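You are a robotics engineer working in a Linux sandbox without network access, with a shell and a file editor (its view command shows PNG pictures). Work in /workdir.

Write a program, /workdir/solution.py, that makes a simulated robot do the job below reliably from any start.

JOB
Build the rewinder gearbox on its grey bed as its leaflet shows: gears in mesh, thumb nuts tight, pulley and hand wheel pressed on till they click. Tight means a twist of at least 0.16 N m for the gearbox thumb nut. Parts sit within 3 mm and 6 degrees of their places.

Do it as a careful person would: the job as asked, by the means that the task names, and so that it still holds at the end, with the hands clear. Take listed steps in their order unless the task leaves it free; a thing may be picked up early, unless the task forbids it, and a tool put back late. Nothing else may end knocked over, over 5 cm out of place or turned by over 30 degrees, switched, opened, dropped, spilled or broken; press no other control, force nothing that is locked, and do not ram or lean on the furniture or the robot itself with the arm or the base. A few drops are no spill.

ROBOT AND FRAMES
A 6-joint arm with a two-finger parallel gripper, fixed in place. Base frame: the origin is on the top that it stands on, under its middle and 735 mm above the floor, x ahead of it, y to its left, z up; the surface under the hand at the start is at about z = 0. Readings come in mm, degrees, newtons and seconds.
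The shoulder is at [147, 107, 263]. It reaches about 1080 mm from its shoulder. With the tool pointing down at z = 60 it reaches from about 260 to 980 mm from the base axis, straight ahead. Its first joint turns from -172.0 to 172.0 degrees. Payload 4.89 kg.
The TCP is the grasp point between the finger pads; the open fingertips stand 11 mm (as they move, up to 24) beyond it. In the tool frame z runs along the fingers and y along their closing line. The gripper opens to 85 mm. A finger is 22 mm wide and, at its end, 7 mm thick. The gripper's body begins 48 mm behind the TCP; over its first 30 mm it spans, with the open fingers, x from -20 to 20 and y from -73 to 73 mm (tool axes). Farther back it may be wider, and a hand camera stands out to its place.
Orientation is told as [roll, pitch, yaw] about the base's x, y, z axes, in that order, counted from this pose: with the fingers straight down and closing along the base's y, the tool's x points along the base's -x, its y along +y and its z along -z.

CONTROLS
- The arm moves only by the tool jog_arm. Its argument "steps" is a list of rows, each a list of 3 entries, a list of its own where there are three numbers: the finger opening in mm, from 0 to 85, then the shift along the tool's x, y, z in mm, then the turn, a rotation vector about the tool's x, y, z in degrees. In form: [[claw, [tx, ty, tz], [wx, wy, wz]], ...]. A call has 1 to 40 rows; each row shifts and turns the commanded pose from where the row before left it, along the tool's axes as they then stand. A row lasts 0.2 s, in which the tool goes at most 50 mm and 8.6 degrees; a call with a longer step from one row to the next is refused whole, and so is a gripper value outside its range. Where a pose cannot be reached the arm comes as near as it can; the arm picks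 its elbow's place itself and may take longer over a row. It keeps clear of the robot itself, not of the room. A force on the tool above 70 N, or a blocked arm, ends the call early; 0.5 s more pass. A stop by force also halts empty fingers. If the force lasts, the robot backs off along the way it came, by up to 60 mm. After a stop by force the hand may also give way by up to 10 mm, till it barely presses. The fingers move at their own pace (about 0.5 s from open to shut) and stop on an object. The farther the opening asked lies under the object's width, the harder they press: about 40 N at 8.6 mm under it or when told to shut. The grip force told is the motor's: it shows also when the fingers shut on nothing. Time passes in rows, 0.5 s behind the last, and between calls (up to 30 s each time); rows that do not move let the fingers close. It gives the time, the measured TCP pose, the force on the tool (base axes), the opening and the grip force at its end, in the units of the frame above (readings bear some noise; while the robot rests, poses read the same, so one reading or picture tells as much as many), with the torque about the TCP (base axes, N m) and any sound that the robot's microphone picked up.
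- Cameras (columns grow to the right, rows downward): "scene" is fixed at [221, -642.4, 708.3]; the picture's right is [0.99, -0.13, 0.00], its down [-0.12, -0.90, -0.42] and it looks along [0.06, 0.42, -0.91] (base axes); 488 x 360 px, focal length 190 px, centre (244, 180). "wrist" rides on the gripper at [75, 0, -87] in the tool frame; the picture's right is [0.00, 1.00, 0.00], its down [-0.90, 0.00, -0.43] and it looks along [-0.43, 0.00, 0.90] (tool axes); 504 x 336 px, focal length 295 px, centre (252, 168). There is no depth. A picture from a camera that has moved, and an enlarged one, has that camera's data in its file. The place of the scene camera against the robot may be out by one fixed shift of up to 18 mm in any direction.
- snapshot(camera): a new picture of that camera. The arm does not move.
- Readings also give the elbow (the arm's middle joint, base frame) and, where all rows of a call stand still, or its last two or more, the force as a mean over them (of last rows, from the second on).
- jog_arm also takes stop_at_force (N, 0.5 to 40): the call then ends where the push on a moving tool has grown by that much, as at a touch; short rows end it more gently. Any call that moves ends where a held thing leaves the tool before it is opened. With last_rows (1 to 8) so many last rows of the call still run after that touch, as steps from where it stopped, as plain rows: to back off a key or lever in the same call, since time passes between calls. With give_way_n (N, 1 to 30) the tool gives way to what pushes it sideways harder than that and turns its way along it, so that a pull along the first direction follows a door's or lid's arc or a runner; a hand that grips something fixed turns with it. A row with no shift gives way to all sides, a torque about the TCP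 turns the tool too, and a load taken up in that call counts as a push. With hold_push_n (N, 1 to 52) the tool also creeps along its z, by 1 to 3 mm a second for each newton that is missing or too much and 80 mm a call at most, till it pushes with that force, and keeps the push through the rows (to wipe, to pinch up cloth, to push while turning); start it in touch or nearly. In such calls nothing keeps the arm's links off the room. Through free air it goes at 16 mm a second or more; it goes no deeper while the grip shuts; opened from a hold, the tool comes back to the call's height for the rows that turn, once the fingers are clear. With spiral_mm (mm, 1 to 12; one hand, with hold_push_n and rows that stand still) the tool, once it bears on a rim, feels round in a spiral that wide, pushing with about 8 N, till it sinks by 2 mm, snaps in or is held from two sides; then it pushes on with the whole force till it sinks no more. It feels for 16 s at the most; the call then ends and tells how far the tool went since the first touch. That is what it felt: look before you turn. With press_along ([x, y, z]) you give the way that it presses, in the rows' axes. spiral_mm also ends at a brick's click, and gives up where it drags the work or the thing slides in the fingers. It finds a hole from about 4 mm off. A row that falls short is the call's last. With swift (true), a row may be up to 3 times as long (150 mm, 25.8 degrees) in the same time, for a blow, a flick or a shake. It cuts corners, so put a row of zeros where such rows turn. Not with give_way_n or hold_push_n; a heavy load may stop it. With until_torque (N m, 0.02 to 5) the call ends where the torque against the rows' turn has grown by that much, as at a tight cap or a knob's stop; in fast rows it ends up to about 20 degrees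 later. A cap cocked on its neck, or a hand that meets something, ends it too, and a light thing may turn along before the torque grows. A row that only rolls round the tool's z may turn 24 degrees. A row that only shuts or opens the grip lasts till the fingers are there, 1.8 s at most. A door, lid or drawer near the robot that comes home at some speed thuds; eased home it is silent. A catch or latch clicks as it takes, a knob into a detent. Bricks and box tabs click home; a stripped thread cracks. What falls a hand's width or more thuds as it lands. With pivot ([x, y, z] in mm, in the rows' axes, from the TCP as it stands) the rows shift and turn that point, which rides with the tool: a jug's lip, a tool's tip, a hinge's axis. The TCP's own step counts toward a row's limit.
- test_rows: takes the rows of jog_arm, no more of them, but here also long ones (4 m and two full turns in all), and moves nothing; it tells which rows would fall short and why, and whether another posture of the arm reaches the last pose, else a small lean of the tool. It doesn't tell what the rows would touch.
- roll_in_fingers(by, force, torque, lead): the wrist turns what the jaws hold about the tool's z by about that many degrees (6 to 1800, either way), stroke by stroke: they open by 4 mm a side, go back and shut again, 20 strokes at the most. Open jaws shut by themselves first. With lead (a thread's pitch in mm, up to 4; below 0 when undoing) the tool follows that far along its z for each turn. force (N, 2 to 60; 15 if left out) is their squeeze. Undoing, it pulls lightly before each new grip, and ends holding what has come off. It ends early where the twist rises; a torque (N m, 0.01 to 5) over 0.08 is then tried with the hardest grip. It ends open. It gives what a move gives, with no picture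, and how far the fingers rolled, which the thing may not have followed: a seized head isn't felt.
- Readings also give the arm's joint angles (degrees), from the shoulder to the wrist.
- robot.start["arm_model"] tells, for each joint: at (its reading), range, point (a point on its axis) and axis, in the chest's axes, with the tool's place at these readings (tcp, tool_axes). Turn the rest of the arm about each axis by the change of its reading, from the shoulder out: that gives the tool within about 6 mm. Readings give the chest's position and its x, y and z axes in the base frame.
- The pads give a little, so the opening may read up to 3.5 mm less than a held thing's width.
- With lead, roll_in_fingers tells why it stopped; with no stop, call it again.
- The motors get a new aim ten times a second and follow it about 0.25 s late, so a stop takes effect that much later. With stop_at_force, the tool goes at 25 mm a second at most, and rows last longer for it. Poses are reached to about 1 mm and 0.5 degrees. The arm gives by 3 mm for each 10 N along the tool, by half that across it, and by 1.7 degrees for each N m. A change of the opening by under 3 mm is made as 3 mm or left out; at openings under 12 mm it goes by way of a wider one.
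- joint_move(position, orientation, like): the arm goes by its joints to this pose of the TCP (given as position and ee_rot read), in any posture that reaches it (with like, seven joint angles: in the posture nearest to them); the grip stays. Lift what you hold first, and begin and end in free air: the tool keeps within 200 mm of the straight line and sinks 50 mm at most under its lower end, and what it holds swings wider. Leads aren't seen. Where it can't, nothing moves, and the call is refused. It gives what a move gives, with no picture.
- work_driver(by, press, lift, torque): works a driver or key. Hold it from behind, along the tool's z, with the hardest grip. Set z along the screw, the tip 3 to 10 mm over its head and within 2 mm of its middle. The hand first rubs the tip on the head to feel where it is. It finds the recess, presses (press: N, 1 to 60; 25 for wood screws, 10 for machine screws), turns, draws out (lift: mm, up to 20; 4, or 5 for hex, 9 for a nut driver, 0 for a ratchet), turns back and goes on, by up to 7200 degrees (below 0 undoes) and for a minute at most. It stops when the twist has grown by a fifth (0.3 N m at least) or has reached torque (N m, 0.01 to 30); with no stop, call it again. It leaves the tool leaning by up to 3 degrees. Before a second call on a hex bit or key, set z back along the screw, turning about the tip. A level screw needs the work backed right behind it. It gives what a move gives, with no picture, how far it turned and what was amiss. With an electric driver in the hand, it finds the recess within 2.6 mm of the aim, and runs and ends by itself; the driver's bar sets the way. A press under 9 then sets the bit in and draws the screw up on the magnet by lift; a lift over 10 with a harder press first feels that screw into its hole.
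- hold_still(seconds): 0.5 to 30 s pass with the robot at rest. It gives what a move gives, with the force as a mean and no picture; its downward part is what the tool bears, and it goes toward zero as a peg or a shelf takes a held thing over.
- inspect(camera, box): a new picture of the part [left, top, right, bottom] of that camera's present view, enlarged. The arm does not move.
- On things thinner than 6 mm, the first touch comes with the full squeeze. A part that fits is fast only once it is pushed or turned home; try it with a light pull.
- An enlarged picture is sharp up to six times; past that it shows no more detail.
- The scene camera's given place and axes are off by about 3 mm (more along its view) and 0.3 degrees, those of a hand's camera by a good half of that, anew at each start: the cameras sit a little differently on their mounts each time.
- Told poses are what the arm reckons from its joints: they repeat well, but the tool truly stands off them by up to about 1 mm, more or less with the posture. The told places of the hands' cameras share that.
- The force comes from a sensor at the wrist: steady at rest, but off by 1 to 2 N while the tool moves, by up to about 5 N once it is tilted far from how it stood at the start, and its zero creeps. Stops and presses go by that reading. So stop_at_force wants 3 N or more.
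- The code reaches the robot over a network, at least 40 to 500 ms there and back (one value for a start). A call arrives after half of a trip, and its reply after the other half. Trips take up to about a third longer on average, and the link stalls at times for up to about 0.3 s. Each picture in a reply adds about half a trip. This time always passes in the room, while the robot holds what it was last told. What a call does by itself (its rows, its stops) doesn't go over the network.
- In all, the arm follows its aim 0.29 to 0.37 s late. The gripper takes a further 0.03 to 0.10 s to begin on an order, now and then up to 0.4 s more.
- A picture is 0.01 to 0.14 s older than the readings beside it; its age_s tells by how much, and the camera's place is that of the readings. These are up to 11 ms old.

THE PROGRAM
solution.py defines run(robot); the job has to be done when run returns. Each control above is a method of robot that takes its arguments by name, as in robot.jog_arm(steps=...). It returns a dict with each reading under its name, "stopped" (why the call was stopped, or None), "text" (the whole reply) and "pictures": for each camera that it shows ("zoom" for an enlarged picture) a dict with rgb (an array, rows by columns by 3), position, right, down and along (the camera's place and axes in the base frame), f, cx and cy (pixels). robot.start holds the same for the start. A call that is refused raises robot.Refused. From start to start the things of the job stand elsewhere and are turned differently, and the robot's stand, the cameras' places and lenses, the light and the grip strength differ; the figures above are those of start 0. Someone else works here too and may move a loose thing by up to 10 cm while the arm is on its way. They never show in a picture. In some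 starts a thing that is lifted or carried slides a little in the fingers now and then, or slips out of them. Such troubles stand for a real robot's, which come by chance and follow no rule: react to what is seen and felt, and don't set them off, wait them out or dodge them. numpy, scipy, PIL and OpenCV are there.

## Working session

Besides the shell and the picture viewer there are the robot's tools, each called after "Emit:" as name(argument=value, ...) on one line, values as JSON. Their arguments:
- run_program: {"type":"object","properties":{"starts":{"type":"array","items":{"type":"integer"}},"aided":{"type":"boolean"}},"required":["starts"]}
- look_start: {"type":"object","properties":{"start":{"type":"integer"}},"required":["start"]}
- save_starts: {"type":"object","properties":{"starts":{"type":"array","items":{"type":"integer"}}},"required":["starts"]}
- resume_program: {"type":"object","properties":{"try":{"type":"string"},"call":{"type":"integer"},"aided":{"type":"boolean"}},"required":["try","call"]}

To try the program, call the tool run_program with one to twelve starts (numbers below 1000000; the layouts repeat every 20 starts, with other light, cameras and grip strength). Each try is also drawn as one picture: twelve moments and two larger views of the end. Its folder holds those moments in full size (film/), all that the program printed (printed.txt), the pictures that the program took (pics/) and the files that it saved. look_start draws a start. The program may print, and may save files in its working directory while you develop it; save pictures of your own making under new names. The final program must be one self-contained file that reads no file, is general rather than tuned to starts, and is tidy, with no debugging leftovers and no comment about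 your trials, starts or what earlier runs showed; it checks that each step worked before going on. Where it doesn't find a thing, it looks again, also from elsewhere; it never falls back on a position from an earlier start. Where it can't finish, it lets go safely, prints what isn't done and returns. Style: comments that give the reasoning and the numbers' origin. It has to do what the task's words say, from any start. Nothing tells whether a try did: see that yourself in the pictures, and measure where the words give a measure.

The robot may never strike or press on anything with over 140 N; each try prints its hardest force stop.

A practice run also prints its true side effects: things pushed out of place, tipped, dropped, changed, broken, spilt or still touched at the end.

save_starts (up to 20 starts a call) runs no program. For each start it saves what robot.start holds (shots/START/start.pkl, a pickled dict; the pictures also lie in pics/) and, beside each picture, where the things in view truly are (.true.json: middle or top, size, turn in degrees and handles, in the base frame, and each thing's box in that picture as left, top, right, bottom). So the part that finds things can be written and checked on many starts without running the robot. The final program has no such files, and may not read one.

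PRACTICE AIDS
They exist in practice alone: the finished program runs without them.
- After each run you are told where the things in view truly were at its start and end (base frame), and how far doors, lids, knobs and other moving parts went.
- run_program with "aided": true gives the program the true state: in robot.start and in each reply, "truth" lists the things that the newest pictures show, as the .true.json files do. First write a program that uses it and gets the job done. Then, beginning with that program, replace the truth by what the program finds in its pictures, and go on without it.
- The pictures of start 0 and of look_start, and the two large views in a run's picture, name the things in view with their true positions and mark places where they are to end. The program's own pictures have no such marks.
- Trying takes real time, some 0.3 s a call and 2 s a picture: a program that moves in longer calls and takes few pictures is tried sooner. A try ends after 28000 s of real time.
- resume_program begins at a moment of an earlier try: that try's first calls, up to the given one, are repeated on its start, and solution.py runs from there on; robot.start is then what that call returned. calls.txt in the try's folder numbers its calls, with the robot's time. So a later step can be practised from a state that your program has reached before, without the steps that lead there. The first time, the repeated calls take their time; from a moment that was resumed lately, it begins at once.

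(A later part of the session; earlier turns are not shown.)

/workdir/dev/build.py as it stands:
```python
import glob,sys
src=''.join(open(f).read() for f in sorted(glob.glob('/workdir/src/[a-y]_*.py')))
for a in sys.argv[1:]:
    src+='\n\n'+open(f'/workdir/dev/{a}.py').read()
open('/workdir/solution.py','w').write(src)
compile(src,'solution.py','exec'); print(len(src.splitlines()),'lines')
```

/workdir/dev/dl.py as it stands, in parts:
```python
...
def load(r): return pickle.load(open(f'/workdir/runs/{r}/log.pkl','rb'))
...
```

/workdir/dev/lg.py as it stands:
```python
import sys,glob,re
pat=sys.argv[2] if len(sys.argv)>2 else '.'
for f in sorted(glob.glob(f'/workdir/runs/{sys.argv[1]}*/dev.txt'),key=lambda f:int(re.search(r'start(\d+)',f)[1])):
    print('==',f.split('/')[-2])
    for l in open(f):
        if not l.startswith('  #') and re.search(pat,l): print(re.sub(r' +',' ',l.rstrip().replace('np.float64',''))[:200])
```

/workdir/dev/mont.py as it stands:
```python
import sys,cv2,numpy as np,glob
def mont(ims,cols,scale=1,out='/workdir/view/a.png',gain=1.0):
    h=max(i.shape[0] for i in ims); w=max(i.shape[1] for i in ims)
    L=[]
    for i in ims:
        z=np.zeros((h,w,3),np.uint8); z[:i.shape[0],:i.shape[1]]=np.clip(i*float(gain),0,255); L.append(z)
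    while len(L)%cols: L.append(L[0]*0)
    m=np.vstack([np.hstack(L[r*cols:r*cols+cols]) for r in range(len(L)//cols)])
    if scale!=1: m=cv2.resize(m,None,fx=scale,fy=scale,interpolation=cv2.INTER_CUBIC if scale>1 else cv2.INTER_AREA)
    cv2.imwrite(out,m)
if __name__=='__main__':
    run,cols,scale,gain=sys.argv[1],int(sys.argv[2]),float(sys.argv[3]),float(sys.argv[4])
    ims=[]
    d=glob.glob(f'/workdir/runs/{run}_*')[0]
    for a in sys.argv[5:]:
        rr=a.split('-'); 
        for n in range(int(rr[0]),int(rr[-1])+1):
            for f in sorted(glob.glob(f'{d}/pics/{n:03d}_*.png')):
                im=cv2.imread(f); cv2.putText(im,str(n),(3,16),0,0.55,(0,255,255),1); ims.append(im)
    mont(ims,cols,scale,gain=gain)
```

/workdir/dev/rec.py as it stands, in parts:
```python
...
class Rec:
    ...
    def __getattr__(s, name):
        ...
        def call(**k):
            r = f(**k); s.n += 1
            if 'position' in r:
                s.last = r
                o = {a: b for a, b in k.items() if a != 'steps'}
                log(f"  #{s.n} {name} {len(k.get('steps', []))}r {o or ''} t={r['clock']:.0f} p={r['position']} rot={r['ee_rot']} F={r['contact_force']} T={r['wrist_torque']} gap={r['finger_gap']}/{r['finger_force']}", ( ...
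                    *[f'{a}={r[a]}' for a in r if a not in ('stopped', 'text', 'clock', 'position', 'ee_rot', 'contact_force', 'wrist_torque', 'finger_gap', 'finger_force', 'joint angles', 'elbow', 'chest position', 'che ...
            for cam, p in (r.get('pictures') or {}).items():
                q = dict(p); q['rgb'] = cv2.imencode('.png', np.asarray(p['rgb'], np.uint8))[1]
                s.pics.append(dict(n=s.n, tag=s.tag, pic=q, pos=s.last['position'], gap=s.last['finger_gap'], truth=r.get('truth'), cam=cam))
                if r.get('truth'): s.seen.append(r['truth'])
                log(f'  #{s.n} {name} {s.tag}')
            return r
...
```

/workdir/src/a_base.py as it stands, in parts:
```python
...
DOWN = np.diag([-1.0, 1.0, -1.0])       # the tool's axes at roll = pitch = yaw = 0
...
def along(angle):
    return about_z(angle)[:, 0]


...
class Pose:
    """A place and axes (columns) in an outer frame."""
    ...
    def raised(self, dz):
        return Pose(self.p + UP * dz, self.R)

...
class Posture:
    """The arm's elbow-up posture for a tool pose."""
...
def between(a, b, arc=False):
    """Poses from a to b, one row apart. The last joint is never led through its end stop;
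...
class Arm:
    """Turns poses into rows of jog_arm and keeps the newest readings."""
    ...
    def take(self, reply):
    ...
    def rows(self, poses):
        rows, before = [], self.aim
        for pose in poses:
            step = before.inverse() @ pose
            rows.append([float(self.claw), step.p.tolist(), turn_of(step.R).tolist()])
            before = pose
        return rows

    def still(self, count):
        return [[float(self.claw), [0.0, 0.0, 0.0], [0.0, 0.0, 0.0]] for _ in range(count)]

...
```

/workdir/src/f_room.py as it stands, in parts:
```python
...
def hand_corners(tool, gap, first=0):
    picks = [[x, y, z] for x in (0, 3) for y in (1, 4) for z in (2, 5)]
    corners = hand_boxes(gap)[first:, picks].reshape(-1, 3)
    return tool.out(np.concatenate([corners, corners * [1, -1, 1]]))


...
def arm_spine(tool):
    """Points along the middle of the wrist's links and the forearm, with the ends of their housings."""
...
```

Emit:
run_program(starts=[11,12,13,14,17,18], aided=true)

```text
start 11: the program ran to its end; ended at 3957 s after 2367 calls; force stops 0; side effects: none; picture: runs/025_start11/film.png
truly, at the start (base frame, mm): steel shaft middle [504.0, 19.0, 40.0], turned -67.0 degrees; short gear spacer middle [315.0, -117.0, 4.0], turned -157.0 degrees; purple gear wheel middle [847.0, -347.0, 31.0], turned -25.0 degrees; steel shaft middle [517.0, -12.0, 40.0], turned -67.0 degrees; medium gear spacer middle [485.0, -103.0, 9.0], turned -34.0 degrees; green gear wheel middle [638.0, -325.0, 10.0], turned -36.0 degrees; steel shaft middle [530.0, -44.0, 40.0], turned -67.0 degrees; yellow gear wheel middle [776.0, -434.0, 10.0], turned -56.0 degrees; steel shaft middle [543.0, -75.0, 40.0], turned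 -67.0 degrees; extra long gear spacer middle [493.0, -219.0, 19.0], turned -54.0 degrees; orange gear wheel middle [284.0, -258.0, 16.0], turned 52.0 degrees; cover pillar middle [874.0, -424.0, 25.0], turned -49.0 degrees; gearbox cover middle [427.0, -281.0, 4.0], turned 137.0 degrees; gearbox thumb nut middle [559.0, -296.0, 7.0], turned -151.0 degrees; gearbox thumb nut middle [541.0, -413.0, 7.0], turned -97.0 degrees; belt pulley middle [608.0, -403.0, 7.0], turned -33.0 degrees
truly, at the end (base frame, mm): steel shaft middle [677.0, -246.0, 42.0], turned -81.0 degrees; short gear spacer middle [315.0, -117.0, 4.0], turned -157.0 degrees; purple gear wheel middle [847.0, -347.0, 31.0], turned -25.0 degrees; steel shaft middle [652.0, -220.0, 42.0], turned -70.0 degrees; medium gear spacer middle [485.0, -103.0, 9.0], turned -34.0 degrees; green gear wheel middle [638.0, -325.0, 10.0], turned -36.0 degrees; steel shaft middle [626.0, -195.0, 42.0], turned -70.0 degrees; long gear spacer middle [739.0, -198.0, 14.0], turned 108.0 degrees; yellow gear wheel middle [776.0, -434.0, 10.0], turned -56.0 degrees; steel shaft middle [565.0, 143.0, 4.0], turned 165.0 degrees; extra long gear spacer middle [493.0, -219.0, 19.0], turned -54.0 degrees; orange gear wheel middle [284.0, -258.0, 16.0], turned 52.0 degrees; cover pillar middle [933.0, -399.0, 25.0], turned -111.0 degrees; cover pillar middle [874.0, -424.0, 25.0], turned -49.0 degrees; gearbox cover middle [427.0, -281.0, 4.0], turned 137.0 degrees; gearbox thumb nut middle [559.0, -296.0, 7.0], turned -151.0 degrees
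Trouble('no shaft could be found and picked up')

start 12: the program ran to its end; ended at 3486 s after 2266 calls; force stops 0; side effects: none; picture: runs/025_start12/film.png
truly, at the start (base frame, mm): steel shaft middle [404.0, -81.0, 40.0], turned -47.0 degrees; short gear spacer middle [227.0, -272.0, 4.0], turned 17.0 degrees; purple gear wheel middle [848.0, -487.0, 31.0], turned 109.0 degrees; steel shaft middle [428.0, -106.0, 40.0], turned -47.0 degrees; medium gear spacer middle [426.0, -314.0, 9.0], turned 83.0 degrees; green gear wheel middle [351.0, -384.0, 10.0], turned -129.0 degrees; steel shaft middle [451.0, -131.0, 40.0], turned -47.0 degrees; long gear spacer middle [518.0, -206.0, 14.0], turned -36.0 degrees; yellow gear wheel middle [682.0, -497.0, 10.0], turned -58.0 degrees; steel shaft middle [474.0, -155.0, 40.0], turned -47.0 degrees; extra long gear spacer middle [413.0, -227.0, 19.0], turned 34.0 degrees; orange gear wheel middle [288.0, -140.0, 16.0], turned -177.0 degrees; cover pillar middle [715.0, -681.0, 25.0], turned 167.0 degrees; cover pillar middle [616.0, -300.0, 25.0], turned 40.0 degrees; gearbox cover middle [413.0, -472.0, 4.0], turned 69.0 degrees; gearbox thumb nut middle [780.0, -650.0, 7.0], turned 39.0 degrees
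truly, at the end (base frame, mm): steel shaft middle [546.0, -326.0, 42.0], turned -55.0 degrees; purple gear wheel middle [848.0, -487.0, 31.0], turned 109.0 degrees; steel shaft middle [520.0, -301.0, 42.0], turned -55.0 degrees; green gear wheel middle [351.0, -384.0, 10.0], turned -129.0 degrees; steel shaft middle [651.0, -251.0, 4.0], turned -135.0 degrees; yellow gear wheel middle [682.0, -497.0, 10.0], turned -58.0 degrees; steel shaft middle [571.0, -352.0, 42.0], turned -56.0 degrees; extra long gear spacer middle [413.0, -227.0, 19.0], turned 34.0 degrees; orange gear wheel middle [288.0, -140.0, 16.0], turned -177.0 degrees; cover pillar middle [715.0, -681.0, 25.0], turned 167.0 degrees; cover pillar middle [616.0, -300.0, 25.0], turned 40.0 degrees; gearbox cover middle [413.0, -472.0, 4.0], turned 69.0 degrees; gearbox thumb nut middle [780.0, -650.0, 7.0], turned 39.0 degrees; gearbox thumb nut middle [460.0, -622.0, 7.0], turned 135.0 degrees; belt pulley middle [775.0, -463.0, 7.0], turned -37.0 degrees; hand wheel middle [616.0, -580.0, 19.0], turned 21.0 degrees
Trouble('no shaft could be found and picked up')

start 13: the program ran to its end; ended at 619 s after 420 calls; force stops 2, the hardest at 333 N; side effects: pressed on birch bench with the arm or base; picture: runs/025_start13/film.png
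truly, at the start (base frame, mm): short gear spacer middle [732.0, -203.0, 4.0], turned -80.0 degrees; purple gear wheel middle [835.0, -360.0, 31.0], turned -8.0 degrees; medium gear spacer middle [619.0, -77.0, 9.0], turned 116.0 degrees; green gear wheel middle [386.0, 90.0, 10.0], turned 14.0 degrees; yellow gear wheel middle [631.0, -398.0, 10.0], turned -175.0 degrees; steel shaft middle [599.0, -19.0, 40.0], turned -43.0 degrees; extra long gear spacer middle [527.0, -133.0, 19.0], turned 48.0 degrees; orange gear wheel middle [694.0, -133.0, 16.0], turned -31.0 degrees; cover pillar middle [611.0, -304.0, 25.0], turned -80.0 degrees; cover pillar middle [722.0, -446.0, 25.0], turned -58.0 degrees; gearbox cover middle [408.0, -224.0, 4.0], turned 173.0 degrees; gearbox thumb nut middle [474.0, -344.0, 7.0], turned 50.0 degrees; gearbox thumb nut middle [536.0, -432.0, 7.0], turned -115.0 degrees; belt pulley middle [882.0, -453.0, 7.0], turned -113.0 degrees; hand wheel middle [700.0, -520.0, 19.0], turned 78.0 degrees
truly, at the end (base frame, mm): steel shaft middle [703.0, -272.0, 42.0], turned -60.0 degrees; purple gear wheel middle [627.0, -195.0, 61.0], turned 1.0 degrees; steel shaft middle [677.0, -246.0, 42.0], turned -59.0 degrees; green gear wheel middle [652.0, -221.0, 50.0], turned -23.0 degrees; steel shaft middle [652.0, -221.0, 42.0], turned -59.0 degrees; yellow gear wheel middle [677.0, -246.0, 60.0], turned -163.0 degrees; extra long gear spacer middle [703.0, -272.0, 41.0], turned 46.0 degrees; orange gear wheel middle [457.0, -165.0, 16.0], turned 62.0 degrees; cover pillar middle [611.0, -304.0, 25.0], turned -80.0 degrees; cover pillar middle [722.0, -446.0, 25.0], turned -58.0 degrees; gearbox cover middle [408.0, -224.0, 4.0], turned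 173.0 degrees; gearbox thumb nut middle [474.0, -344.0, 7.0], turned 50.0 degrees; gearbox thumb nut middle [536.0, -432.0, 7.0], turned -115.0 degrees; belt pulley middle [882.0, -453.0, 7.0], turned -113.0 degrees; hand wheel middle [700.0, -520.0, 19.0], turned 78.0 degrees; gearbox leaflet middle [834.0, -60.0, 133.0], turned -46.0 degrees
Trouble('the arm was stopped: stopped in row 1: the force on the tool passed its limit at 282 N (the readings are from after the stop); the commanded pose is now the measured one')

start 14: the program ran to its end; ended at 1391 s after 670 calls; force stops 0; side effects: none; picture: runs/025_start14/film.png
truly, at the start (base frame, mm): steel shaft middle [404.0, -88.0, 40.0], turned -58.0 degrees; short gear spacer middle [705.0, -222.0, 4.0], turned -76.0 degrees; purple gear wheel middle [763.0, -695.0, 31.0], turned -77.0 degrees; medium gear spacer middle [467.0, -58.0, 9.0], turned -6.0 degrees; green gear wheel middle [534.0, 1.0, 10.0], turned 165.0 degrees; steel shaft middle [440.0, -146.0, 40.0], turned -58.0 degrees; long gear spacer middle [500.0, -82.0, 14.0], turned 22.0 degrees; yellow gear wheel middle [827.0, -355.0, 10.0], turned 128.0 degrees; steel shaft middle [458.0, -174.0, 40.0], turned -58.0 degrees; extra long gear spacer middle [342.0, -304.0, 19.0], turned 116.0 degrees; orange gear wheel middle [207.0, -105.0, 16.0], turned 133.0 degrees; cover pillar middle [854.0, -530.0, 25.0], turned 137.0 degrees; cover pillar middle [739.0, -365.0, 25.0], turned 173.0 degrees; gearbox cover middle [718.0, -491.0, 4.0], turned -44.0 degrees; gearbox thumb nut middle [559.0, -316.0, 7.0], turned -31.0 degrees; gearbox thumb nut middle [529.0, -611.0, 7.0], turned 128.0 degrees
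truly, at the end (base frame, mm): purple gear wheel middle [591.0, -230.0, 61.0], turned 39.0 degrees; steel shaft middle [642.0, -281.0, 42.0], turned -62.0 degrees; green gear wheel middle [617.0, -256.0, 50.0], turned -99.0 degrees; steel shaft middle [616.0, -256.0, 42.0], turned -50.0 degrees; yellow gear wheel middle [642.0, -281.0, 60.0], turned 118.0 degrees; orange gear wheel middle [668.0, -307.0, 76.0], turned -115.0 degrees; cover pillar middle [700.0, -339.0, 47.0], turned -123.0 degrees; cover pillar middle [559.0, -198.0, 47.0], turned -177.0 degrees; gearbox cover middle [630.0, -268.0, 75.0], turned -45.0 degrees; gearbox thumb nut middle [558.0, -198.0, 86.0], turned -81.0 degrees; gearbox thumb nut middle [700.0, -339.0, 86.0], turned 18.0 degrees; belt pulley middle [591.0, -230.0, 88.0], turned -152.0 degrees; hand wheel middle [668.0, -307.0, 100.0], turned 113.0 degrees; shaft rack middle [431.0, -131.0, 10.0], turned -58.0 degrees; gearbox leaflet middle [814.0, -108.0, 133.0], turned -46.0 degrees
done

start 17: the program ran to its end; ended at 2277 s after 1485 calls; force stops 0; side effects: none; picture: runs/025_start17/film.png
truly, at the start (base frame, mm): steel shaft middle [497.0, -53.0, 40.0], turned -15.0 degrees; short gear spacer middle [569.0, -390.0, 4.0], turned 59.0 degrees; purple gear wheel middle [904.0, -311.0, 31.0], turned -131.0 degrees; steel shaft middle [530.0, -62.0, 40.0], turned -15.0 degrees; medium gear spacer middle [475.0, -163.0, 9.0], turned -129.0 degrees; green gear wheel middle [457.0, -342.0, 10.0], turned -89.0 degrees; steel shaft middle [563.0, -70.0, 40.0], turned -15.0 degrees; yellow gear wheel middle [635.0, -292.0, 10.0], turned -39.0 degrees; steel shaft middle [596.0, -79.0, 40.0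], turned -15.0 degrees; extra long gear spacer middle [304.0, -127.0, 19.0], turned -89.0 degrees; orange gear wheel middle [378.0, 8.0, 16.0], turned 147.0 degrees; cover pillar middle [814.0, -478.0, 25.0], turned -55.0 degrees; cover pillar middle [754.0, -596.0, 25.0], turned -81.0 degrees; gearbox cover middle [572.0, -318.0, 4.0], turned -47.0 degrees; gearbox thumb nut middle [728.0, -194.0, 7.0], turned 162.0 degrees; gearbox thumb nut middle [546.0, -207.0, 7.0], turned 101.0 degrees
truly, at the end (base frame, mm): purple gear wheel middle [627.0, -195.0, 61.0], turned -121.0 degrees; steel shaft middle [677.0, -246.0, 42.0], turned -13.0 degrees; green gear wheel middle [652.0, -220.0, 50.0], turned -82.0 degrees; steel shaft middle [652.0, -220.0, 42.0], turned -21.0 degrees; yellow gear wheel middle [677.0, -246.0, 60.0], turned -104.0 degrees; orange gear wheel middle [702.0, -271.0, 76.0], turned 150.0 degrees; cover pillar middle [594.0, -162.0, 47.0], turned -40.0 degrees; cover pillar middle [735.0, -304.0, 47.0], turned -64.0 degrees; gearbox cover middle [664.0, -233.0, 75.0], turned -45.0 degrees; gearbox thumb nut middle [735.0, -304.0, 86.0], turned -113.0 degrees; gearbox thumb nut middle [594.0, -162.0, 86.0], turned 57.0 degrees; belt pulley middle [627.0, -195.0, 88.0], turned -171.0 degrees; hand wheel middle [702.0, -271.0, 100.0], turned -55.0 degrees; shaft rack middle [546.0, -66.0, 10.0], turned -15.0 degrees; gearbox leaflet middle [765.0, 8.0, 133.0], turned -39.0 degrees
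truly, parts that move: brown flat box lid flap turns from 90 (shut) to 0 (open) degrees: 0 at the start, 0 to 0 on the way, 0 at the end
done

start 18: the program ran to its end; ended at 3073 s after 2047 calls; force stops 0; side effects: none; picture: runs/025_start18/film.png
truly, at the start (base frame, mm): steel shaft middle [443.0, -108.0, 40.0], turned -44.0 degrees; purple gear wheel middle [636.0, -277.0, 31.0], turned 111.0 degrees; medium gear spacer middle [329.0, -322.0, 9.0], turned -101.0 degrees; green gear wheel middle [342.0, -40.0, 10.0], turned -152.0 degrees; long gear spacer middle [542.0, -512.0, 14.0], turned -110.0 degrees; yellow gear wheel middle [800.0, -621.0, 10.0], turned 110.0 degrees; steel shaft middle [516.0, -179.0, 40.0], turned -44.0 degrees; extra long gear spacer middle [550.0, -207.0, 19.0], turned 37.0 degrees; orange gear wheel middle [499.0, -423.0, 16.0], turned 100.0 degrees; cover pillar middle [774.0, -420.0, 25.0], turned 105.0 degrees; cover pillar middle [512.0, -606.0, 25.0], turned -167.0 degrees; gearbox cover middle [351.0, -415.0, 4.0], turned 59.0 degrees; gearbox thumb nut middle [416.0, -549.0, 7.0], turned -120.0 degrees; gearbox thumb nut middle [473.0, -507.0, 7.0], turned 64.0 degrees; belt pulley middle [664.0, -776.0, 7.0], turned 134.0 degrees; hand wheel middle [642.0, -566.0, 19.0], turned 141.0 degrees
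truly, at the end (base frame, mm): purple gear wheel middle [636.0, -277.0, 31.0], turned 111.0 degrees; medium gear spacer middle [329.0, -322.0, 9.0], turned -101.0 degrees; green gear wheel middle [342.0, -40.0, 10.0], turned -152.0 degrees; long gear spacer middle [542.0, -512.0, 14.0], turned -110.0 degrees; yellow gear wheel middle [800.0, -621.0, 10.0], turned 110.0 degrees; extra long gear spacer middle [550.0, -207.0, 19.0], turned 37.0 degrees; orange gear wheel middle [499.0, -423.0, 16.0], turned 100.0 degrees; cover pillar middle [774.0, -420.0, 25.0], turned 105.0 degrees; cover pillar middle [512.0, -606.0, 25.0], turned -167.0 degrees; gearbox cover middle [351.0, -415.0, 4.0], turned 59.0 degrees; gearbox thumb nut middle [416.0, -549.0, 7.0], turned -120.0 degrees; gearbox thumb nut middle [473.0, -507.0, 7.0], turned 64.0 degrees; belt pulley middle [664.0, -776.0, 7.0], turned 134.0 degrees; hand wheel middle [642.0, -566.0, 19.0], turned 141.0 degrees; filament carton middle [139.0, 381.0, 105.0], turned -57.0 degrees; filament carton middle [152.0, 377.0, 35.0], turned -45.0 degrees
Trouble('the arm was stopped: stopped in row 17: the arm was blocked (hand on something outside); the commanded pose is now the measured one')
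NoWay('there is no clear way for the arm')
```

```bash
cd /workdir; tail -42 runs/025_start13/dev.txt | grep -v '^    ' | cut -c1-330
```

```text
  File "solution.py", line 2014, in knock
  File "solution.py", line 1640, in find_fallen
  File "solution.py", line 1289, in look_round
  File "solution.py", line 1236, in overviews
  File "solution.py", line 1149, in travel
  File "solution.py", line 242, in move
<run_path>.Trouble: the arm was stopped: stopped in row 2: the force on the tool passed its limit at 333 N (the readings are from after the stop); the commanded pose is now the measured one

During handling of the above exception, another exception occurred:

Traceback (most recent call last):
  File "solution.py", line 2029, in run
  File "solution.py", line 1922, in build
  File "solution.py", line 1907, in free_hand
  File "solution.py", line 250, in go
  File "solution.py", line 242, in move
<run_path>.Trouble: the arm was stopped: stopped in row 1: the force on the tool passed its limit at 282 N (the readings are from after the stop); the commanded pose is now the measured one

  #418 jog_arm 3r  t=614 p=[481.8, -86.7, 191.8] rot=[32.2, -73.8, -93.3] F=[1.8, -0.9, -1.8] T=[-0.34, -0.1, 0.17] gap=85.3/0.0  the forearm leant on something, up to 42 N= hardest press of base, trunk or arm so far=849 N stops so far=2, the hardest at 333 N
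  #420 jog_arm 19r  t=619 p=[592.9, -304.6, 281.0] rot=[-0.1, -0.2, -42.3] F=[-0.7, -0.5, 0.0] T=[0.04, -0.09, 0.02] gap=85.3/0.1  mean force=[-0.88, -0.35, -0.13] hardest press of base, trunk or arm so far=849 N stops so far=2, the hardest at 333 N
```

```bash
cd /workdir; grep -E '^  #(40[0-9]|41[0-9]) ' runs/025_start13/dev.txt | cut -c1-400 | sed 's/mean force=[^]]*]//'
```

```text
  #400 jog_arm 22r  t=573 p=[480.1, -78.1, 47.7] rot=[-0.1, 0.0, 79.1] F=[-1.0, -0.8, 0.5] T=[0.08, -0.14, 0.04] gap=13.7/39.4 
  #401 jog_arm 2r {'stop_at_force': 5} t=575 p=[480.2, -78.4, 36.8] rot=[-0.1, 0.0, 79.1] F=[-1.0, -0.4, 1.5] T=[0.06, -0.13, 0.04] gap=13.7/40.6 stopped in row 2: the force on the tool changed by as much as was asked; the commanded pos stopped in row 2=the force on the tool changed by as much as was asked; the commanded pose now lies on the row's line, as far along as the tool got
  #402 jog_arm 2r  t=576 p=[480.2, -78.4, 36.8] rot=[-0.1, 0.0, 79.1] F=[-1.1, -0.7, 0.8] T=[0.09, -0.17, 0.04] gap=25.6/0.1  
  #405 jog_arm 33r  t=587 p=[485.3, -87.4, 139.8] rot=[0.2, 49.0, -64.3] F=[-1.7, -2.9, 1.2] T=[0.09, -0.22, -0.34] gap=25.6/0.0  
  #406 jog_arm 2r  t=589 p=[485.3, -87.4, 139.8] rot=[0.2, 49.0, -64.3] F=[-1.7, -3.1, 1.1] T=[0.12, -0.22, -0.35] gap=25.6/0.0 
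  #407 jog_arm 8r {'stop_at_force': 7} t=594 p=[484.4, -87.0, 35.9] rot=[0.2, 49.0, -64.3] F=[-2.2, -3.2, 1.0] T=[0.14, -0.28, -0.38] gap=25.6/0.1 
  #408 jog_arm 2r  t=596 p=[484.4, -87.1, 35.9] rot=[0.2, 49.0, -64.3] F=[-2.1, -3.4, 1.4] T=[0.12, -0.27, -0.37] gap=13.7/38.7  
  #409 jog_arm 8r  t=598 p=[484.4, -87.2, 139.7] rot=[0.2, 49.0, -64.3] F=[-1.9, -3.0, 0.2] T=[0.15, -0.22, -0.39] gap=13.7/38.5 
  #412 jog_arm 25r  t=605 p=[428.7, -64.1, 77.1] rot=[0.0, -71.1, -73.7] F=[-0.9, 1.1, -1.6] T=[-0.25, -0.14, 0.14] gap=13.7/39.2 
  #413 jog_arm 2r  t=606 p=[428.7, -64.2, 77.1] rot=[-0.1, -71.1, -73.7] F=[-1.0, 1.0, -1.6] T=[-0.27, -0.14, 0.15] gap=25.6/0.0  
  #414 hold_still 0r {'seconds': 1} t=608 p=[428.7, -64.2, 77.1] rot=[-0.1, -71.1, -73.7] F=[-0.9, 1.0, -1.7] T=[-0.28, -0.14, 0.13] gap=25.6/0.1  
  #416 jog_arm 27r  t=609 p=[447.8, -72.2, 61.5] rot=[1.8, -70.4, -74.1] F=[11.3, -0.1, -4.8] T=[-0.41, -0.04, -0.54] gap=52.7/0.7 stopped in row 2: the force on the tool passed its limit at 333 N (the readings are from a stops so far=1, the hardest at 333 N stopped in row 2=the force on the tool passed its limit at 333 N (the readings are from after the stop); the commanded pose is now the measur
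  #417 jog_arm 4r  t=612 p=[481.3, -86.9, 103.7] rot=[32.4, -74.1, -93.2] F=[1.3, 0.0, -1.1] T=[-0.26, -0.05, 0.08] gap=45.6/0.0 stopped in row 1: the force on the tool passed its limit at 282 N (the readings are from a the forearm leant on something, up to 851 N= hardest press of base, trunk or arm so far=849 N stops so far=2, the hardest at 333 N stopped in row 1=the force on the tool passed its
  #418 jog_arm 3r  t=614 p=[481.8, -86.7, 191.8] rot=[32.2, -73.8, -93.3] F=[1.8, -0.9, -1.8] T=[-0.34, -0.1, 0.17] gap=85.3/0.0  the forearm leant on something, up to 42 N= hardest press of base, trunk or arm so far=849 N stops so far=2, the hardest at 333 N
```

View /workdir/runs/025_start13/film.png

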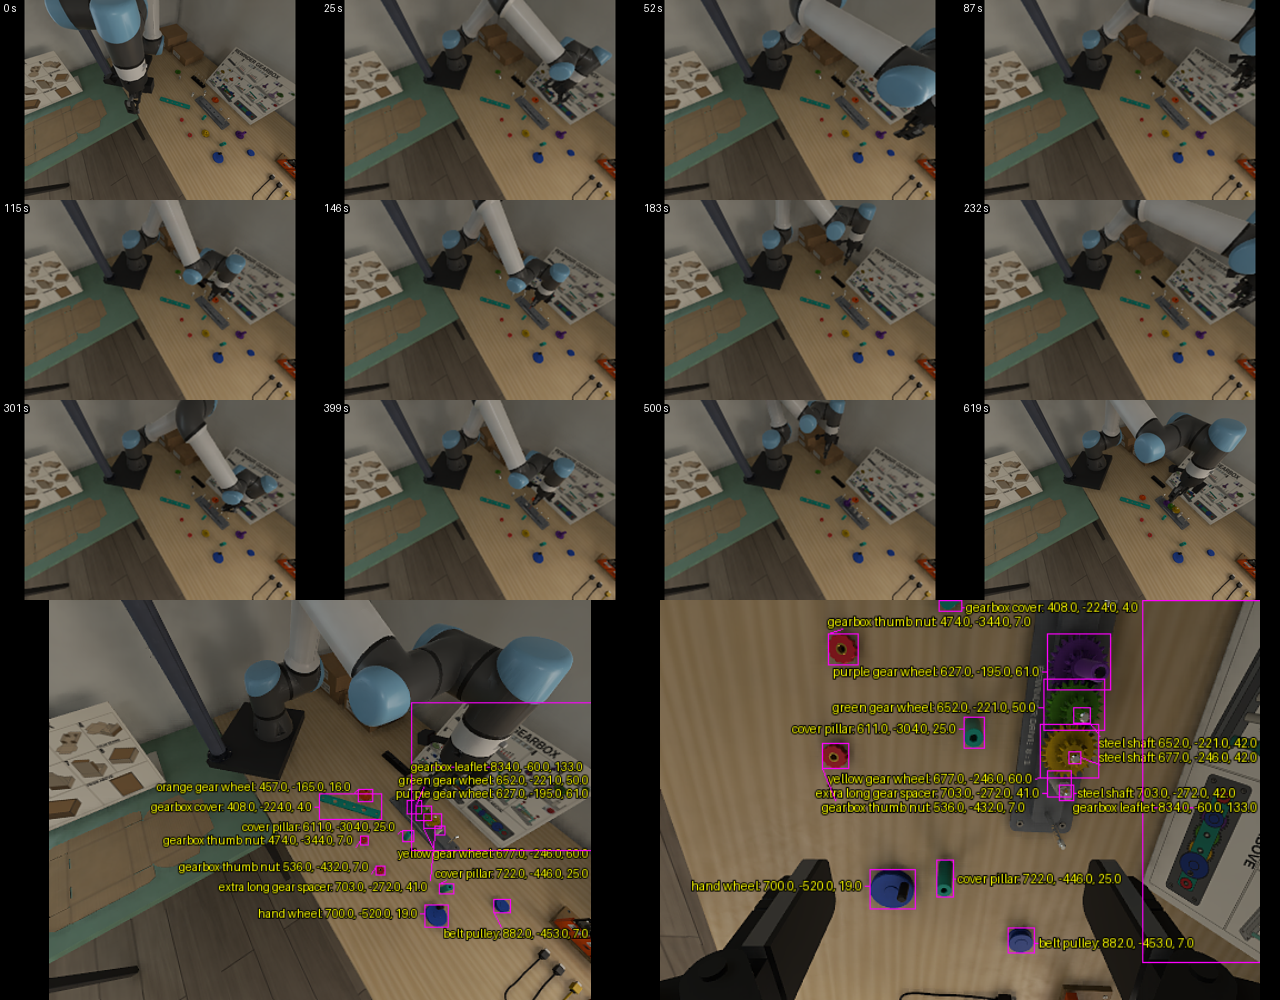

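```bash
cd /workdir; ls runs/025_start13 | head; sed -n '412,418p' runs/025_start13/calls.txt | cut -c1-300; cat > /tmp/t.py <<'E'
import sys; sys.path.insert(0,'/workdir/dev')
from dl import *
for p,r in (([428.7,-64.2,77.1],[-0.1,-71.1,-73.7]),([447.8,-72.2,61.5],[1.8,-70.4,-74.1]),([481.3,-86.9,103.7],[32.4,-74.1,-93.2]),([484.4,-87.2,139.7],[0.2,49,-64.3])):
    t=Pose(p,Rotation.from_euler('xyz',r,degrees=True).as_matrix()@DOWN); P=Posture(t)
    print('wrist',P.wrist,'rad',round(P.radius),'swing',round(P.swing),'z.left angle',round(math.degrees(math.acos(t.R[:,2]@along(P.swing+90)))),'roll',round(P.roll),'fe',P.forearm_end,'stretch',round(P.stretch),'spine min z',arm_spine(t)[:,2].min().round(), 'hand min',hand_corners(t,85)[:,2].min().round())
E
python /tmp/t.py; python - <<'E'
import pickle
s=pickle.load(open('/workdir/shots/13/start.pkl','rb')); print(s['arm_model'])
E
```

```text
calls.txt
dev.txt
film
film.png
log.pkl
pics
printed.txt
solution.py
412 604.7 s jog_arm
413 606.2 s jog_arm
414 607.9 s hold_still
415 608.2 s test_rows
416 609.3 s jog_arm
417 612.2 s jog_arm
418 613.6 s jog_arm
wrist [364.85 155.67 155.49] rad 342 swing 4 z.left angle 158 roll 56 fe [289.3   16.05 103.  ] stretch 280 spine min z 98.0 hand min 8.0
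wrist [378.06 144.87 142.64] rad 350 swing 2 z.left angle 155 roll 50 fe [303.35   8.25  81.72] stretch 304 spine min z 76.0 hand min -7.0
wrist [362.8  116.54 159.68] rad 324 swing -3 z.left angle 144 roll 28 fe [315.55 -14.93  67.81] stretch 322 spine min z 59.0 hand min 20.0
wrist [ 562.84 -252.14  298.47] rad 563 swing -40 z.left angle 72 roll 16 fe [ 423.45 -309.45  370.87] stretch 489 spine min z 226.0 hand min 124.0
{'at': [-79.69, 0.11, 0.0, 103.8, 103.83, 90.07, -79.64], 'range': [[-170.0, 170.0], [-95.0, 112.0], [0.0, 0.0], [2.0, 164.0], [-66.0, 273.0], [-170.0, 170.0], [-175.0, 175.0]], 'point': [[60.0, 0.0, 0.0], [195.8, 24.7, 0.0], [195.8, 24.7, 0.0], [67.0, 0.4, 425.0], [135.2, -373.9, 330.8], [260.1, -351.2, 330.8], [277.9, -449.4, 230.6]], 'axis': [[0.0, 0.0, 1.0], [0.9838, 0.179, 0.0], [0.0, 0.0, 0.0], [0.9838, 0.179, 0.0], [-0.9838, -0.179, 0.0], [-0.179, 0.9838, 0.0014], [-0.0014, 0.0012, -1.0]], 'slides': [False, False, False, False, False, False, False], 'tcp': [277.7, -449.3, 88.6], 'tool_axes': [[-1.0, 0.0008, 0.0014], [0.0008, 1.0, 0.0012], [-0.0014, 0.0012, -1.0]]}
```

```bash
cd /workdir; python - <<'E'
f='dev/rec.py'; s=open(f).read()
s=s.replace("""gap={r['finger_gap']}/{r['finger_force']}\"""","""gap={r['finger_gap']}/{r['finger_force']} J={[round(a) for a in r['joint angles']]}\"""")
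open(f,'w').write(s)
E
cat > dev/z_t.py <<'E'
def run(robot):
    print(robot.start['joint angles'], robot.start['position'], robot.start['ee_rot'])
    arm = Arm(robot)
    for dz in (20, 45, 90):
        print(dz, robot.test_rows(steps=arm.rows(between(arm.aim, arm.aim.raised(dz))))['text'][:300])
    arm.claw = arm.gap
    for i in range(5):
        r = arm.take(robot.jog_arm(steps=arm.rows([arm.aim.raised(20)]) + arm.still(1)))
        print(r['joint angles'], r['position'], r['ee_rot'], (r['stopped'] or '')[:60])
E
python dev/build.py rec z_t; for s in 11 12 18; do python dev/lg.py 025_start$s 'FOUND|STUDY|PICK|PUT|MISS|NOWAY|NO GRIP|TROUBLE|LAND|FAILED|SLIP|STRANGE' | cut -c1-190 | head -24; done
```

```text
1976 lines
== 025_start11
PICK shaft [542.63 -74.56 40.37] tilt 0 lean 0 yaw -27 n 8 room 10.1 w 8
FOUND shaft [('shaft', array([529., -43., 40.]), 0, (0.65)), ('shaft', array([516., -12., 40.]), 0, (0.65)), ('shaft', array([503., 19., 40.]), 0, (0.65)), ('shaft', array([543., -75., 40.])
PICK shaft [529.4 -43.24 40.37] tilt 0 lean 0 yaw -27 n 8 room 10.1 w 8
PUT shaft -54.0 10.0 -30 slant 0
PICK shaft [516.16 -11.92 40.37] tilt 0 lean 0 yaw -27 n 8 room 10.1 w 8
PUT shaft -18.0 10.0 -30 slant 0
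PICK shaft [502.93 19.4 40.37] tilt 0 lean 0 yaw -17 n 8 room 30.0 w 8
PUT shaft 18.0 10.0 -30 slant 0
PICK shaft [542.63 -74.56 40.37] tilt 0 lean 0 yaw -27 n 8 room 30.0 w 8
MISSING
PICK shaft [530.19 -45.73 40.37] tilt 0 lean 0 yaw -27 n 8 room 10.1 w 8
MISSING
PICK shaft [516.96 -12.36 40.37] tilt 0 lean 0 yaw -27 n 8 room 10.1 w 8
MISSING
 STUDY shaft 3 [(0.04), (0.47)] [564.61 144.38 4.37] free 0.52 [564.53 144.45 4.46] 91 [((565.0, 143.0, 4.0), 90)]
MISSING
PICK shaft [502.6 22.8 40.37] tilt 0 lean 0 yaw -27 n 8 room 10.1 w 8
MISSING
 STUDY shaft 3 [(0.03), (0.49)] [564.36 144.17 4.37] free 0.53 [564.27 144.22 4.64] 92 [((565.0, 143.0, 4.0), 90)]
MISSING
PICK shaft [542.85 -75.67 40.37] tilt 0 lean 0 yaw -28 n 8 room 10.1 w 8
MISSING
PICK shaft [529.51 -43.78 40.37] tilt 0 lean 0 yaw -29 n 8 room 10.1 w 8
== 025_start12
PICK shaft [ 474.37 -154.72 39.61] tilt 0 lean 0 yaw -37 n 8 room 18.2 w 8
FOUND shaft [('shaft', array([ 451., -130., 40.]), 0, (0.7)), ('shaft', array([ 428., -105., 40.]), 0, (0.7)), ('shaft', array([404., -81., 40.]), 0, (0.7)), ('shaft', array([ 474., -155., 4
PICK shaft [ 450.99 -130.03 39.61] tilt 0 lean 0 yaw -37 n 8 room 18.2 w 8
PUT shaft -54.0 10.0 -45 slant 0
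PICK shaft [ 427.61 -105.35 39.61] tilt 0 lean 0 yaw -37 n 8 room 18.2 w 8
PUT shaft -54.0 10.0 -45 slant 0
PICK shaft [404.22 -80.67 39.61] tilt 0 lean 0 yaw -37 n 8 room 30.0 w 8
PUT shaft -18.0 10.0 -45 slant 0
PICK shaft [ 474.37 -154.72 39.61] tilt 0 lean 0 yaw -37 n 8 room 18.2 w 8
PUT shaft 18.0 10.0 -45 slant 0
PICK shaft [ 450.99 -130.03 39.61] tilt 0 lean 0 yaw -37 n 8 room 30.0 w 8
MISSING
 STUDY shaft 3 [(0.18), (0.53)] [ 581.3 -217.04 3.61] free 0.59 [ 582.73 -216.18 2.1 ] 90 [((581.0, -217.0, 4.0), 90)]
PICK shaft [ 582.64 -217.71 3.61] tilt 90 lean 23 yaw -44 n 8 room 2.5 w 8
NO GRIP
MISSING
PICK shaft [ 426.29 -103.46 39.61] tilt 0 lean 0 yaw -37 n 8 room 18.2 w 8
MISSING
PICK shaft [406.03 -81.44 39.61] tilt 0 lean 0 yaw -37 n 8 room 18.2 w 8
MISSING
 STUDY shaft 3 [(0.1), (0.51)] [ 652.08 -249.73 3.61] free 0.57 [ 652.35 -250.74 4.59] 94 [((651.0, -251.0, 4.0), 90)]
NOWAY
PICK shaft [ 473.04 -154.94 39.61] tilt 0 lean 0 yaw -37 n 8 room 18.2 w 8
== 025_start18
PICK shaft [ 515.85 -180.81 40.08] tilt 0 lean 0 yaw -35 n 8 room 18.2 w 8
FOUND shaft [('shaft', array([ 492., -157., 40.]), 0, (0.6)), ('shaft', array([ 468., -133., 40.]), 0, (0.6)), ('shaft', array([ 444., -109., 40.]), 0, (0.6)), ('shaft', array([477., 50., 4.
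PICK shaft [ 491.78 -156.79 40.08] tilt 0 lean 0 yaw -35 n 8 room 18.2 w 8
PUT shaft -54.0 10.0 -45 slant 0
PICK shaft [ 467.71 -132.78 40.08] tilt 0 lean 0 yaw -35 n 8 room 18.2 w 8
PUT shaft -18.0 10.0 -45 slant 0
PICK shaft [ 443.64 -108.77 40.08] tilt 0 lean 0 yaw -35 n 8 room 30.0 w 8
PUT shaft 18.0 10.0 -45 slant 0
 STUDY shaft 3 [(0.14), (0.49)] [475.68 51.64 4.08] free 0.53 [475.62 51.64 4.08] 93 [((476.0, 51.0, 4.0), 90)]
MISSING
PICK shaft [ 515.85 -180.81 40.08] tilt 0 lean 0 yaw -35 n 8 room 18.2 w 8
MISSING
PICK shaft [ 495.71 -157.32 40.08] tilt 0 lean 0 yaw -33 n 8 room 18.2 w 8
MISSING
PICK shaft [ 467.82 -131.68 40.08] tilt 0 lean 0 yaw -34 n 8 room 18.2 w 8
MISSING
PICK shaft [ 443.9 -106.81 40.08] tilt 0 lean 0 yaw -35 n 8 room 18.2 w 8
MISSING
 STUDY shaft 3 [(0.14), (0.48)] [475.77 51.74 4.08] free 0.53 [475.49 51.76 3.88] 91 [((476.0, 51.0, 4.0), 90)]
MISSING
PICK shaft [ 516.89 -181.09 40.08] tilt 0 lean 0 yaw -35 n 8 room 18.2 w 8
MISSING
PICK shaft [ 494.35 -157.31 40.08] tilt 0 lean 0 yaw -32 n 8 room 18.2 w 8
```

Emit:
resume_program(try="025_start13", call=414, aided=true)

```text
start 13: the program ran to its end; ended at 615 s after 8 calls; force stops 0; side effects: none; picture: runs/026_start13/film.png
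truly, at the start (base frame, mm): short gear spacer middle [732.0, -203.0, 4.0], turned -80.0 degrees; purple gear wheel middle [835.0, -360.0, 31.0], turned -8.0 degrees; medium gear spacer middle [619.0, -77.0, 9.0], turned 116.0 degrees; green gear wheel middle [386.0, 90.0, 10.0], turned 14.0 degrees; yellow gear wheel middle [631.0, -398.0, 10.0], turned -175.0 degrees; steel shaft middle [599.0, -19.0, 40.0], turned -43.0 degrees; extra long gear spacer middle [527.0, -133.0, 19.0], turned 48.0 degrees; orange gear wheel middle [694.0, -133.0, 16.0], turned -31.0 degrees; cover pillar middle [611.0, -304.0, 25.0], turned -80.0 degrees; cover pillar middle [722.0, -446.0, 25.0], turned -58.0 degrees; gearbox cover middle [408.0, -224.0, 4.0], turned 173.0 degrees; gearbox thumb nut middle [474.0, -344.0, 7.0], turned 50.0 degrees; gearbox thumb nut middle [536.0, -432.0, 7.0], turned -115.0 degrees; belt pulley middle [882.0, -453.0, 7.0], turned -113.0 degrees; hand wheel middle [700.0, -520.0, 19.0], turned 78.0 degrees
truly, at the end (base frame, mm): purple gear wheel middle [627.0, -195.0, 61.0], turned 1.0 degrees; green gear wheel middle [652.0, -221.0, 50.0], turned -23.0 degrees; yellow gear wheel middle [677.0, -246.0, 60.0], turned -163.0 degrees; extra long gear spacer middle [703.0, -272.0, 41.0], turned 46.0 degrees; orange gear wheel middle [457.0, -165.0, 16.0], turned 62.0 degrees; cover pillar middle [611.0, -304.0, 25.0], turned -80.0 degrees; cover pillar middle [722.0, -446.0, 25.0], turned -58.0 degrees; gearbox cover middle [408.0, -224.0, 4.0], turned 173.0 degrees; gearbox thumb nut middle [474.0, -344.0, 7.0], turned 50.0 degrees; gearbox thumb nut middle [536.0, -432.0, 7.0], turned -115.0 degrees; belt pulley middle [882.0, -453.0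, 7.0], turned -113.0 degrees; hand wheel middle [700.0, -520.0, 19.0], turned 78.0 degrees; shaft rack middle [562.0, 16.0, 10.0], turned -43.0 degrees; filament carton middle [438.0, 318.0, 35.0], turned -47.0 degrees; gearbox leaflet middle [834.0, -60.0, 133.0], turned -46.0 degrees
[4.0, 61.1, 0.0, 140.2, 232.8, 157.6, 56.3] [428.8, -64.0, 77.0] [-0.1, -71.1, -73.7]
20 every row is in reach
45 every row is in reach
90 every row is in reach
[4.0, 57.1, 0.0, 141.8, 230.4, 157.6, 56.4] [428.6, -64.0, 96.9] [-0.1, -71.0, -73.7] 
[4.0, 52.8, 0.0, 143.3, 227.6, 157.6, 56.4] [428.9, -63.9, 117.1] [-0.1, -71.0, -73.7] 
[4.0, 48.5, 0.0, 144.6, 224.6, 157.6, 56.4] [428.5, -64.0, 136.4] [-0.1, -71.0, -73.7] 
[4.0, 43.8, 0.0, 145.7, 221.0, 157.6, 56.4] [428.7, -64.0, 157.0] [-0.1, -71.0, -73.7] 
[4.0, 38.9, 0.0, 146.5, 217.0, 157.6, 56.4] [428.6, -64.1, 177.2] [0.0, -71.1, -73.7]
```

```bash
cd /workdir; cat > dev/z_t.py <<'E'
def run(robot):
    arm = Arm(robot); home = arm.aim
    def show(tag, r): print(tag, r['joint angles'], r['position'], r['ee_rot'], r['finger_gap'], (r['stopped'] or '')[:60])
    arm.claw = arm.gap
    show('long rows', arm.take(robot.jog_arm(steps=arm.rows(between(arm.aim, home.raised(90))) + arm.still(1))))
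    for z in (70, 50, 30, 10, 0): r = arm.take(robot.jog_arm(steps=arm.rows([home.raised(z)]) + arm.still(1)))
    show('back', r)
    arm.claw = 85
    print(robot.test_rows(steps=arm.rows(between(arm.aim, home.raised(90))))['text'][:400])
    show('open', arm.take(robot.jog_arm(steps=arm.still(2))))
    show('open long rows', arm.take(robot.jog_arm(steps=arm.rows(between(arm.aim, home.raised(90))) + arm.still(1))))
E
python dev/build.py rec z_t
```

```text
1978 lines
```

Emit:
resume_program(try="025_start13", call=414, aided=true)

```text
start 13: the program ran to its end; ended at 619 s after 9 calls; force stops 2, the hardest at 335 N; side effects: pressed on birch bench with the arm or base; picture: runs/027_start13/film.png
truly, at the start (base frame, mm): short gear spacer middle [732.0, -203.0, 4.0], turned -80.0 degrees; purple gear wheel middle [835.0, -360.0, 31.0], turned -8.0 degrees; medium gear spacer middle [619.0, -77.0, 9.0], turned 116.0 degrees; green gear wheel middle [386.0, 90.0, 10.0], turned 14.0 degrees; yellow gear wheel middle [631.0, -398.0, 10.0], turned -175.0 degrees; steel shaft middle [599.0, -19.0, 40.0], turned -43.0 degrees; extra long gear spacer middle [527.0, -133.0, 19.0], turned 48.0 degrees; orange gear wheel middle [694.0, -133.0, 16.0], turned -31.0 degrees; cover pillar middle [611.0, -304.0, 25.0], turned -80.0 degrees; cover pillar middle [722.0, -446.0, 25.0], turned -58.0 degrees; gearbox cover middle [408.0, -224.0, 4.0], turned 173.0 degrees; gearbox thumb nut middle [474.0, -344.0, 7.0], turned 50.0 degrees; gearbox thumb nut middle [536.0, -432.0, 7.0], turned -115.0 degrees; belt pulley middle [882.0, -453.0, 7.0], turned -113.0 degrees; hand wheel middle [700.0, -520.0, 19.0], turned 78.0 degrees
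truly, at the end (base frame, mm): short gear spacer middle [626.0, -195.0, 26.0], turned -178.0 degrees; purple gear wheel middle [627.0, -195.0, 61.0], turned 1.0 degrees; green gear wheel middle [652.0, -221.0, 50.0], turned -23.0 degrees; yellow gear wheel middle [677.0, -246.0, 60.0], turned -163.0 degrees; extra long gear spacer middle [703.0, -272.0, 41.0], turned 46.0 degrees; orange gear wheel middle [457.0, -165.0, 16.0], turned 62.0 degrees; cover pillar middle [611.0, -304.0, 25.0], turned -80.0 degrees; cover pillar middle [722.0, -446.0, 25.0], turned -58.0 degrees; gearbox cover middle [408.0, -224.0, 4.0], turned 173.0 degrees; gearbox thumb nut middle [474.0, -344.0, 7.0], turned 50.0 degrees; gearbox thumb nut middle [536.0, -432.0, 7.0], turned -115.0 degrees; belt pulley middle [882.0, -453.0, 7.0], turned -113.0 degrees; hand wheel middle [700.0, -520.0, 19.0], turned 78.0 degrees; shaft rack middle [562.0, 16.0, 10.0], turned -43.0 degrees; gearbox leaflet middle [834.0, -60.0, 133.0], turned -46.0 degrees; filament carton middle [438.0, 318.0, 35.0], turned -47.0 degrees
long rows [4.0, 41.3, 0.0, 146.2, 219.1, 157.6, 56.3] [428.4, -64.1, 167.3] [-0.1, -71.0, -73.7] 25.6 
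back [4.1, 60.9, 0.0, 140.2, 232.6, 157.6, 56.4] [429.3, -63.9, 77.4] [-0.1, -71.1, -73.7] 25.6 
every row is in reach
open [1.9, 65.3, 0.0, 136.6, 240.1, 154.3, 49.7] [446.2, -71.3, 56.1] [2.2, -70.0, -73.9] 54.8 stopped in row 1: the force on the tool passed its limit at 
open long rows [-0.8, 67.8, 0.0, 136.9, 257.4, 145.4, 34.9] [459.1, -70.6, 63.7] [7.7, -69.7, -70.2] 56.5 stopped in row 2: the force on the tool passed its limit at
```

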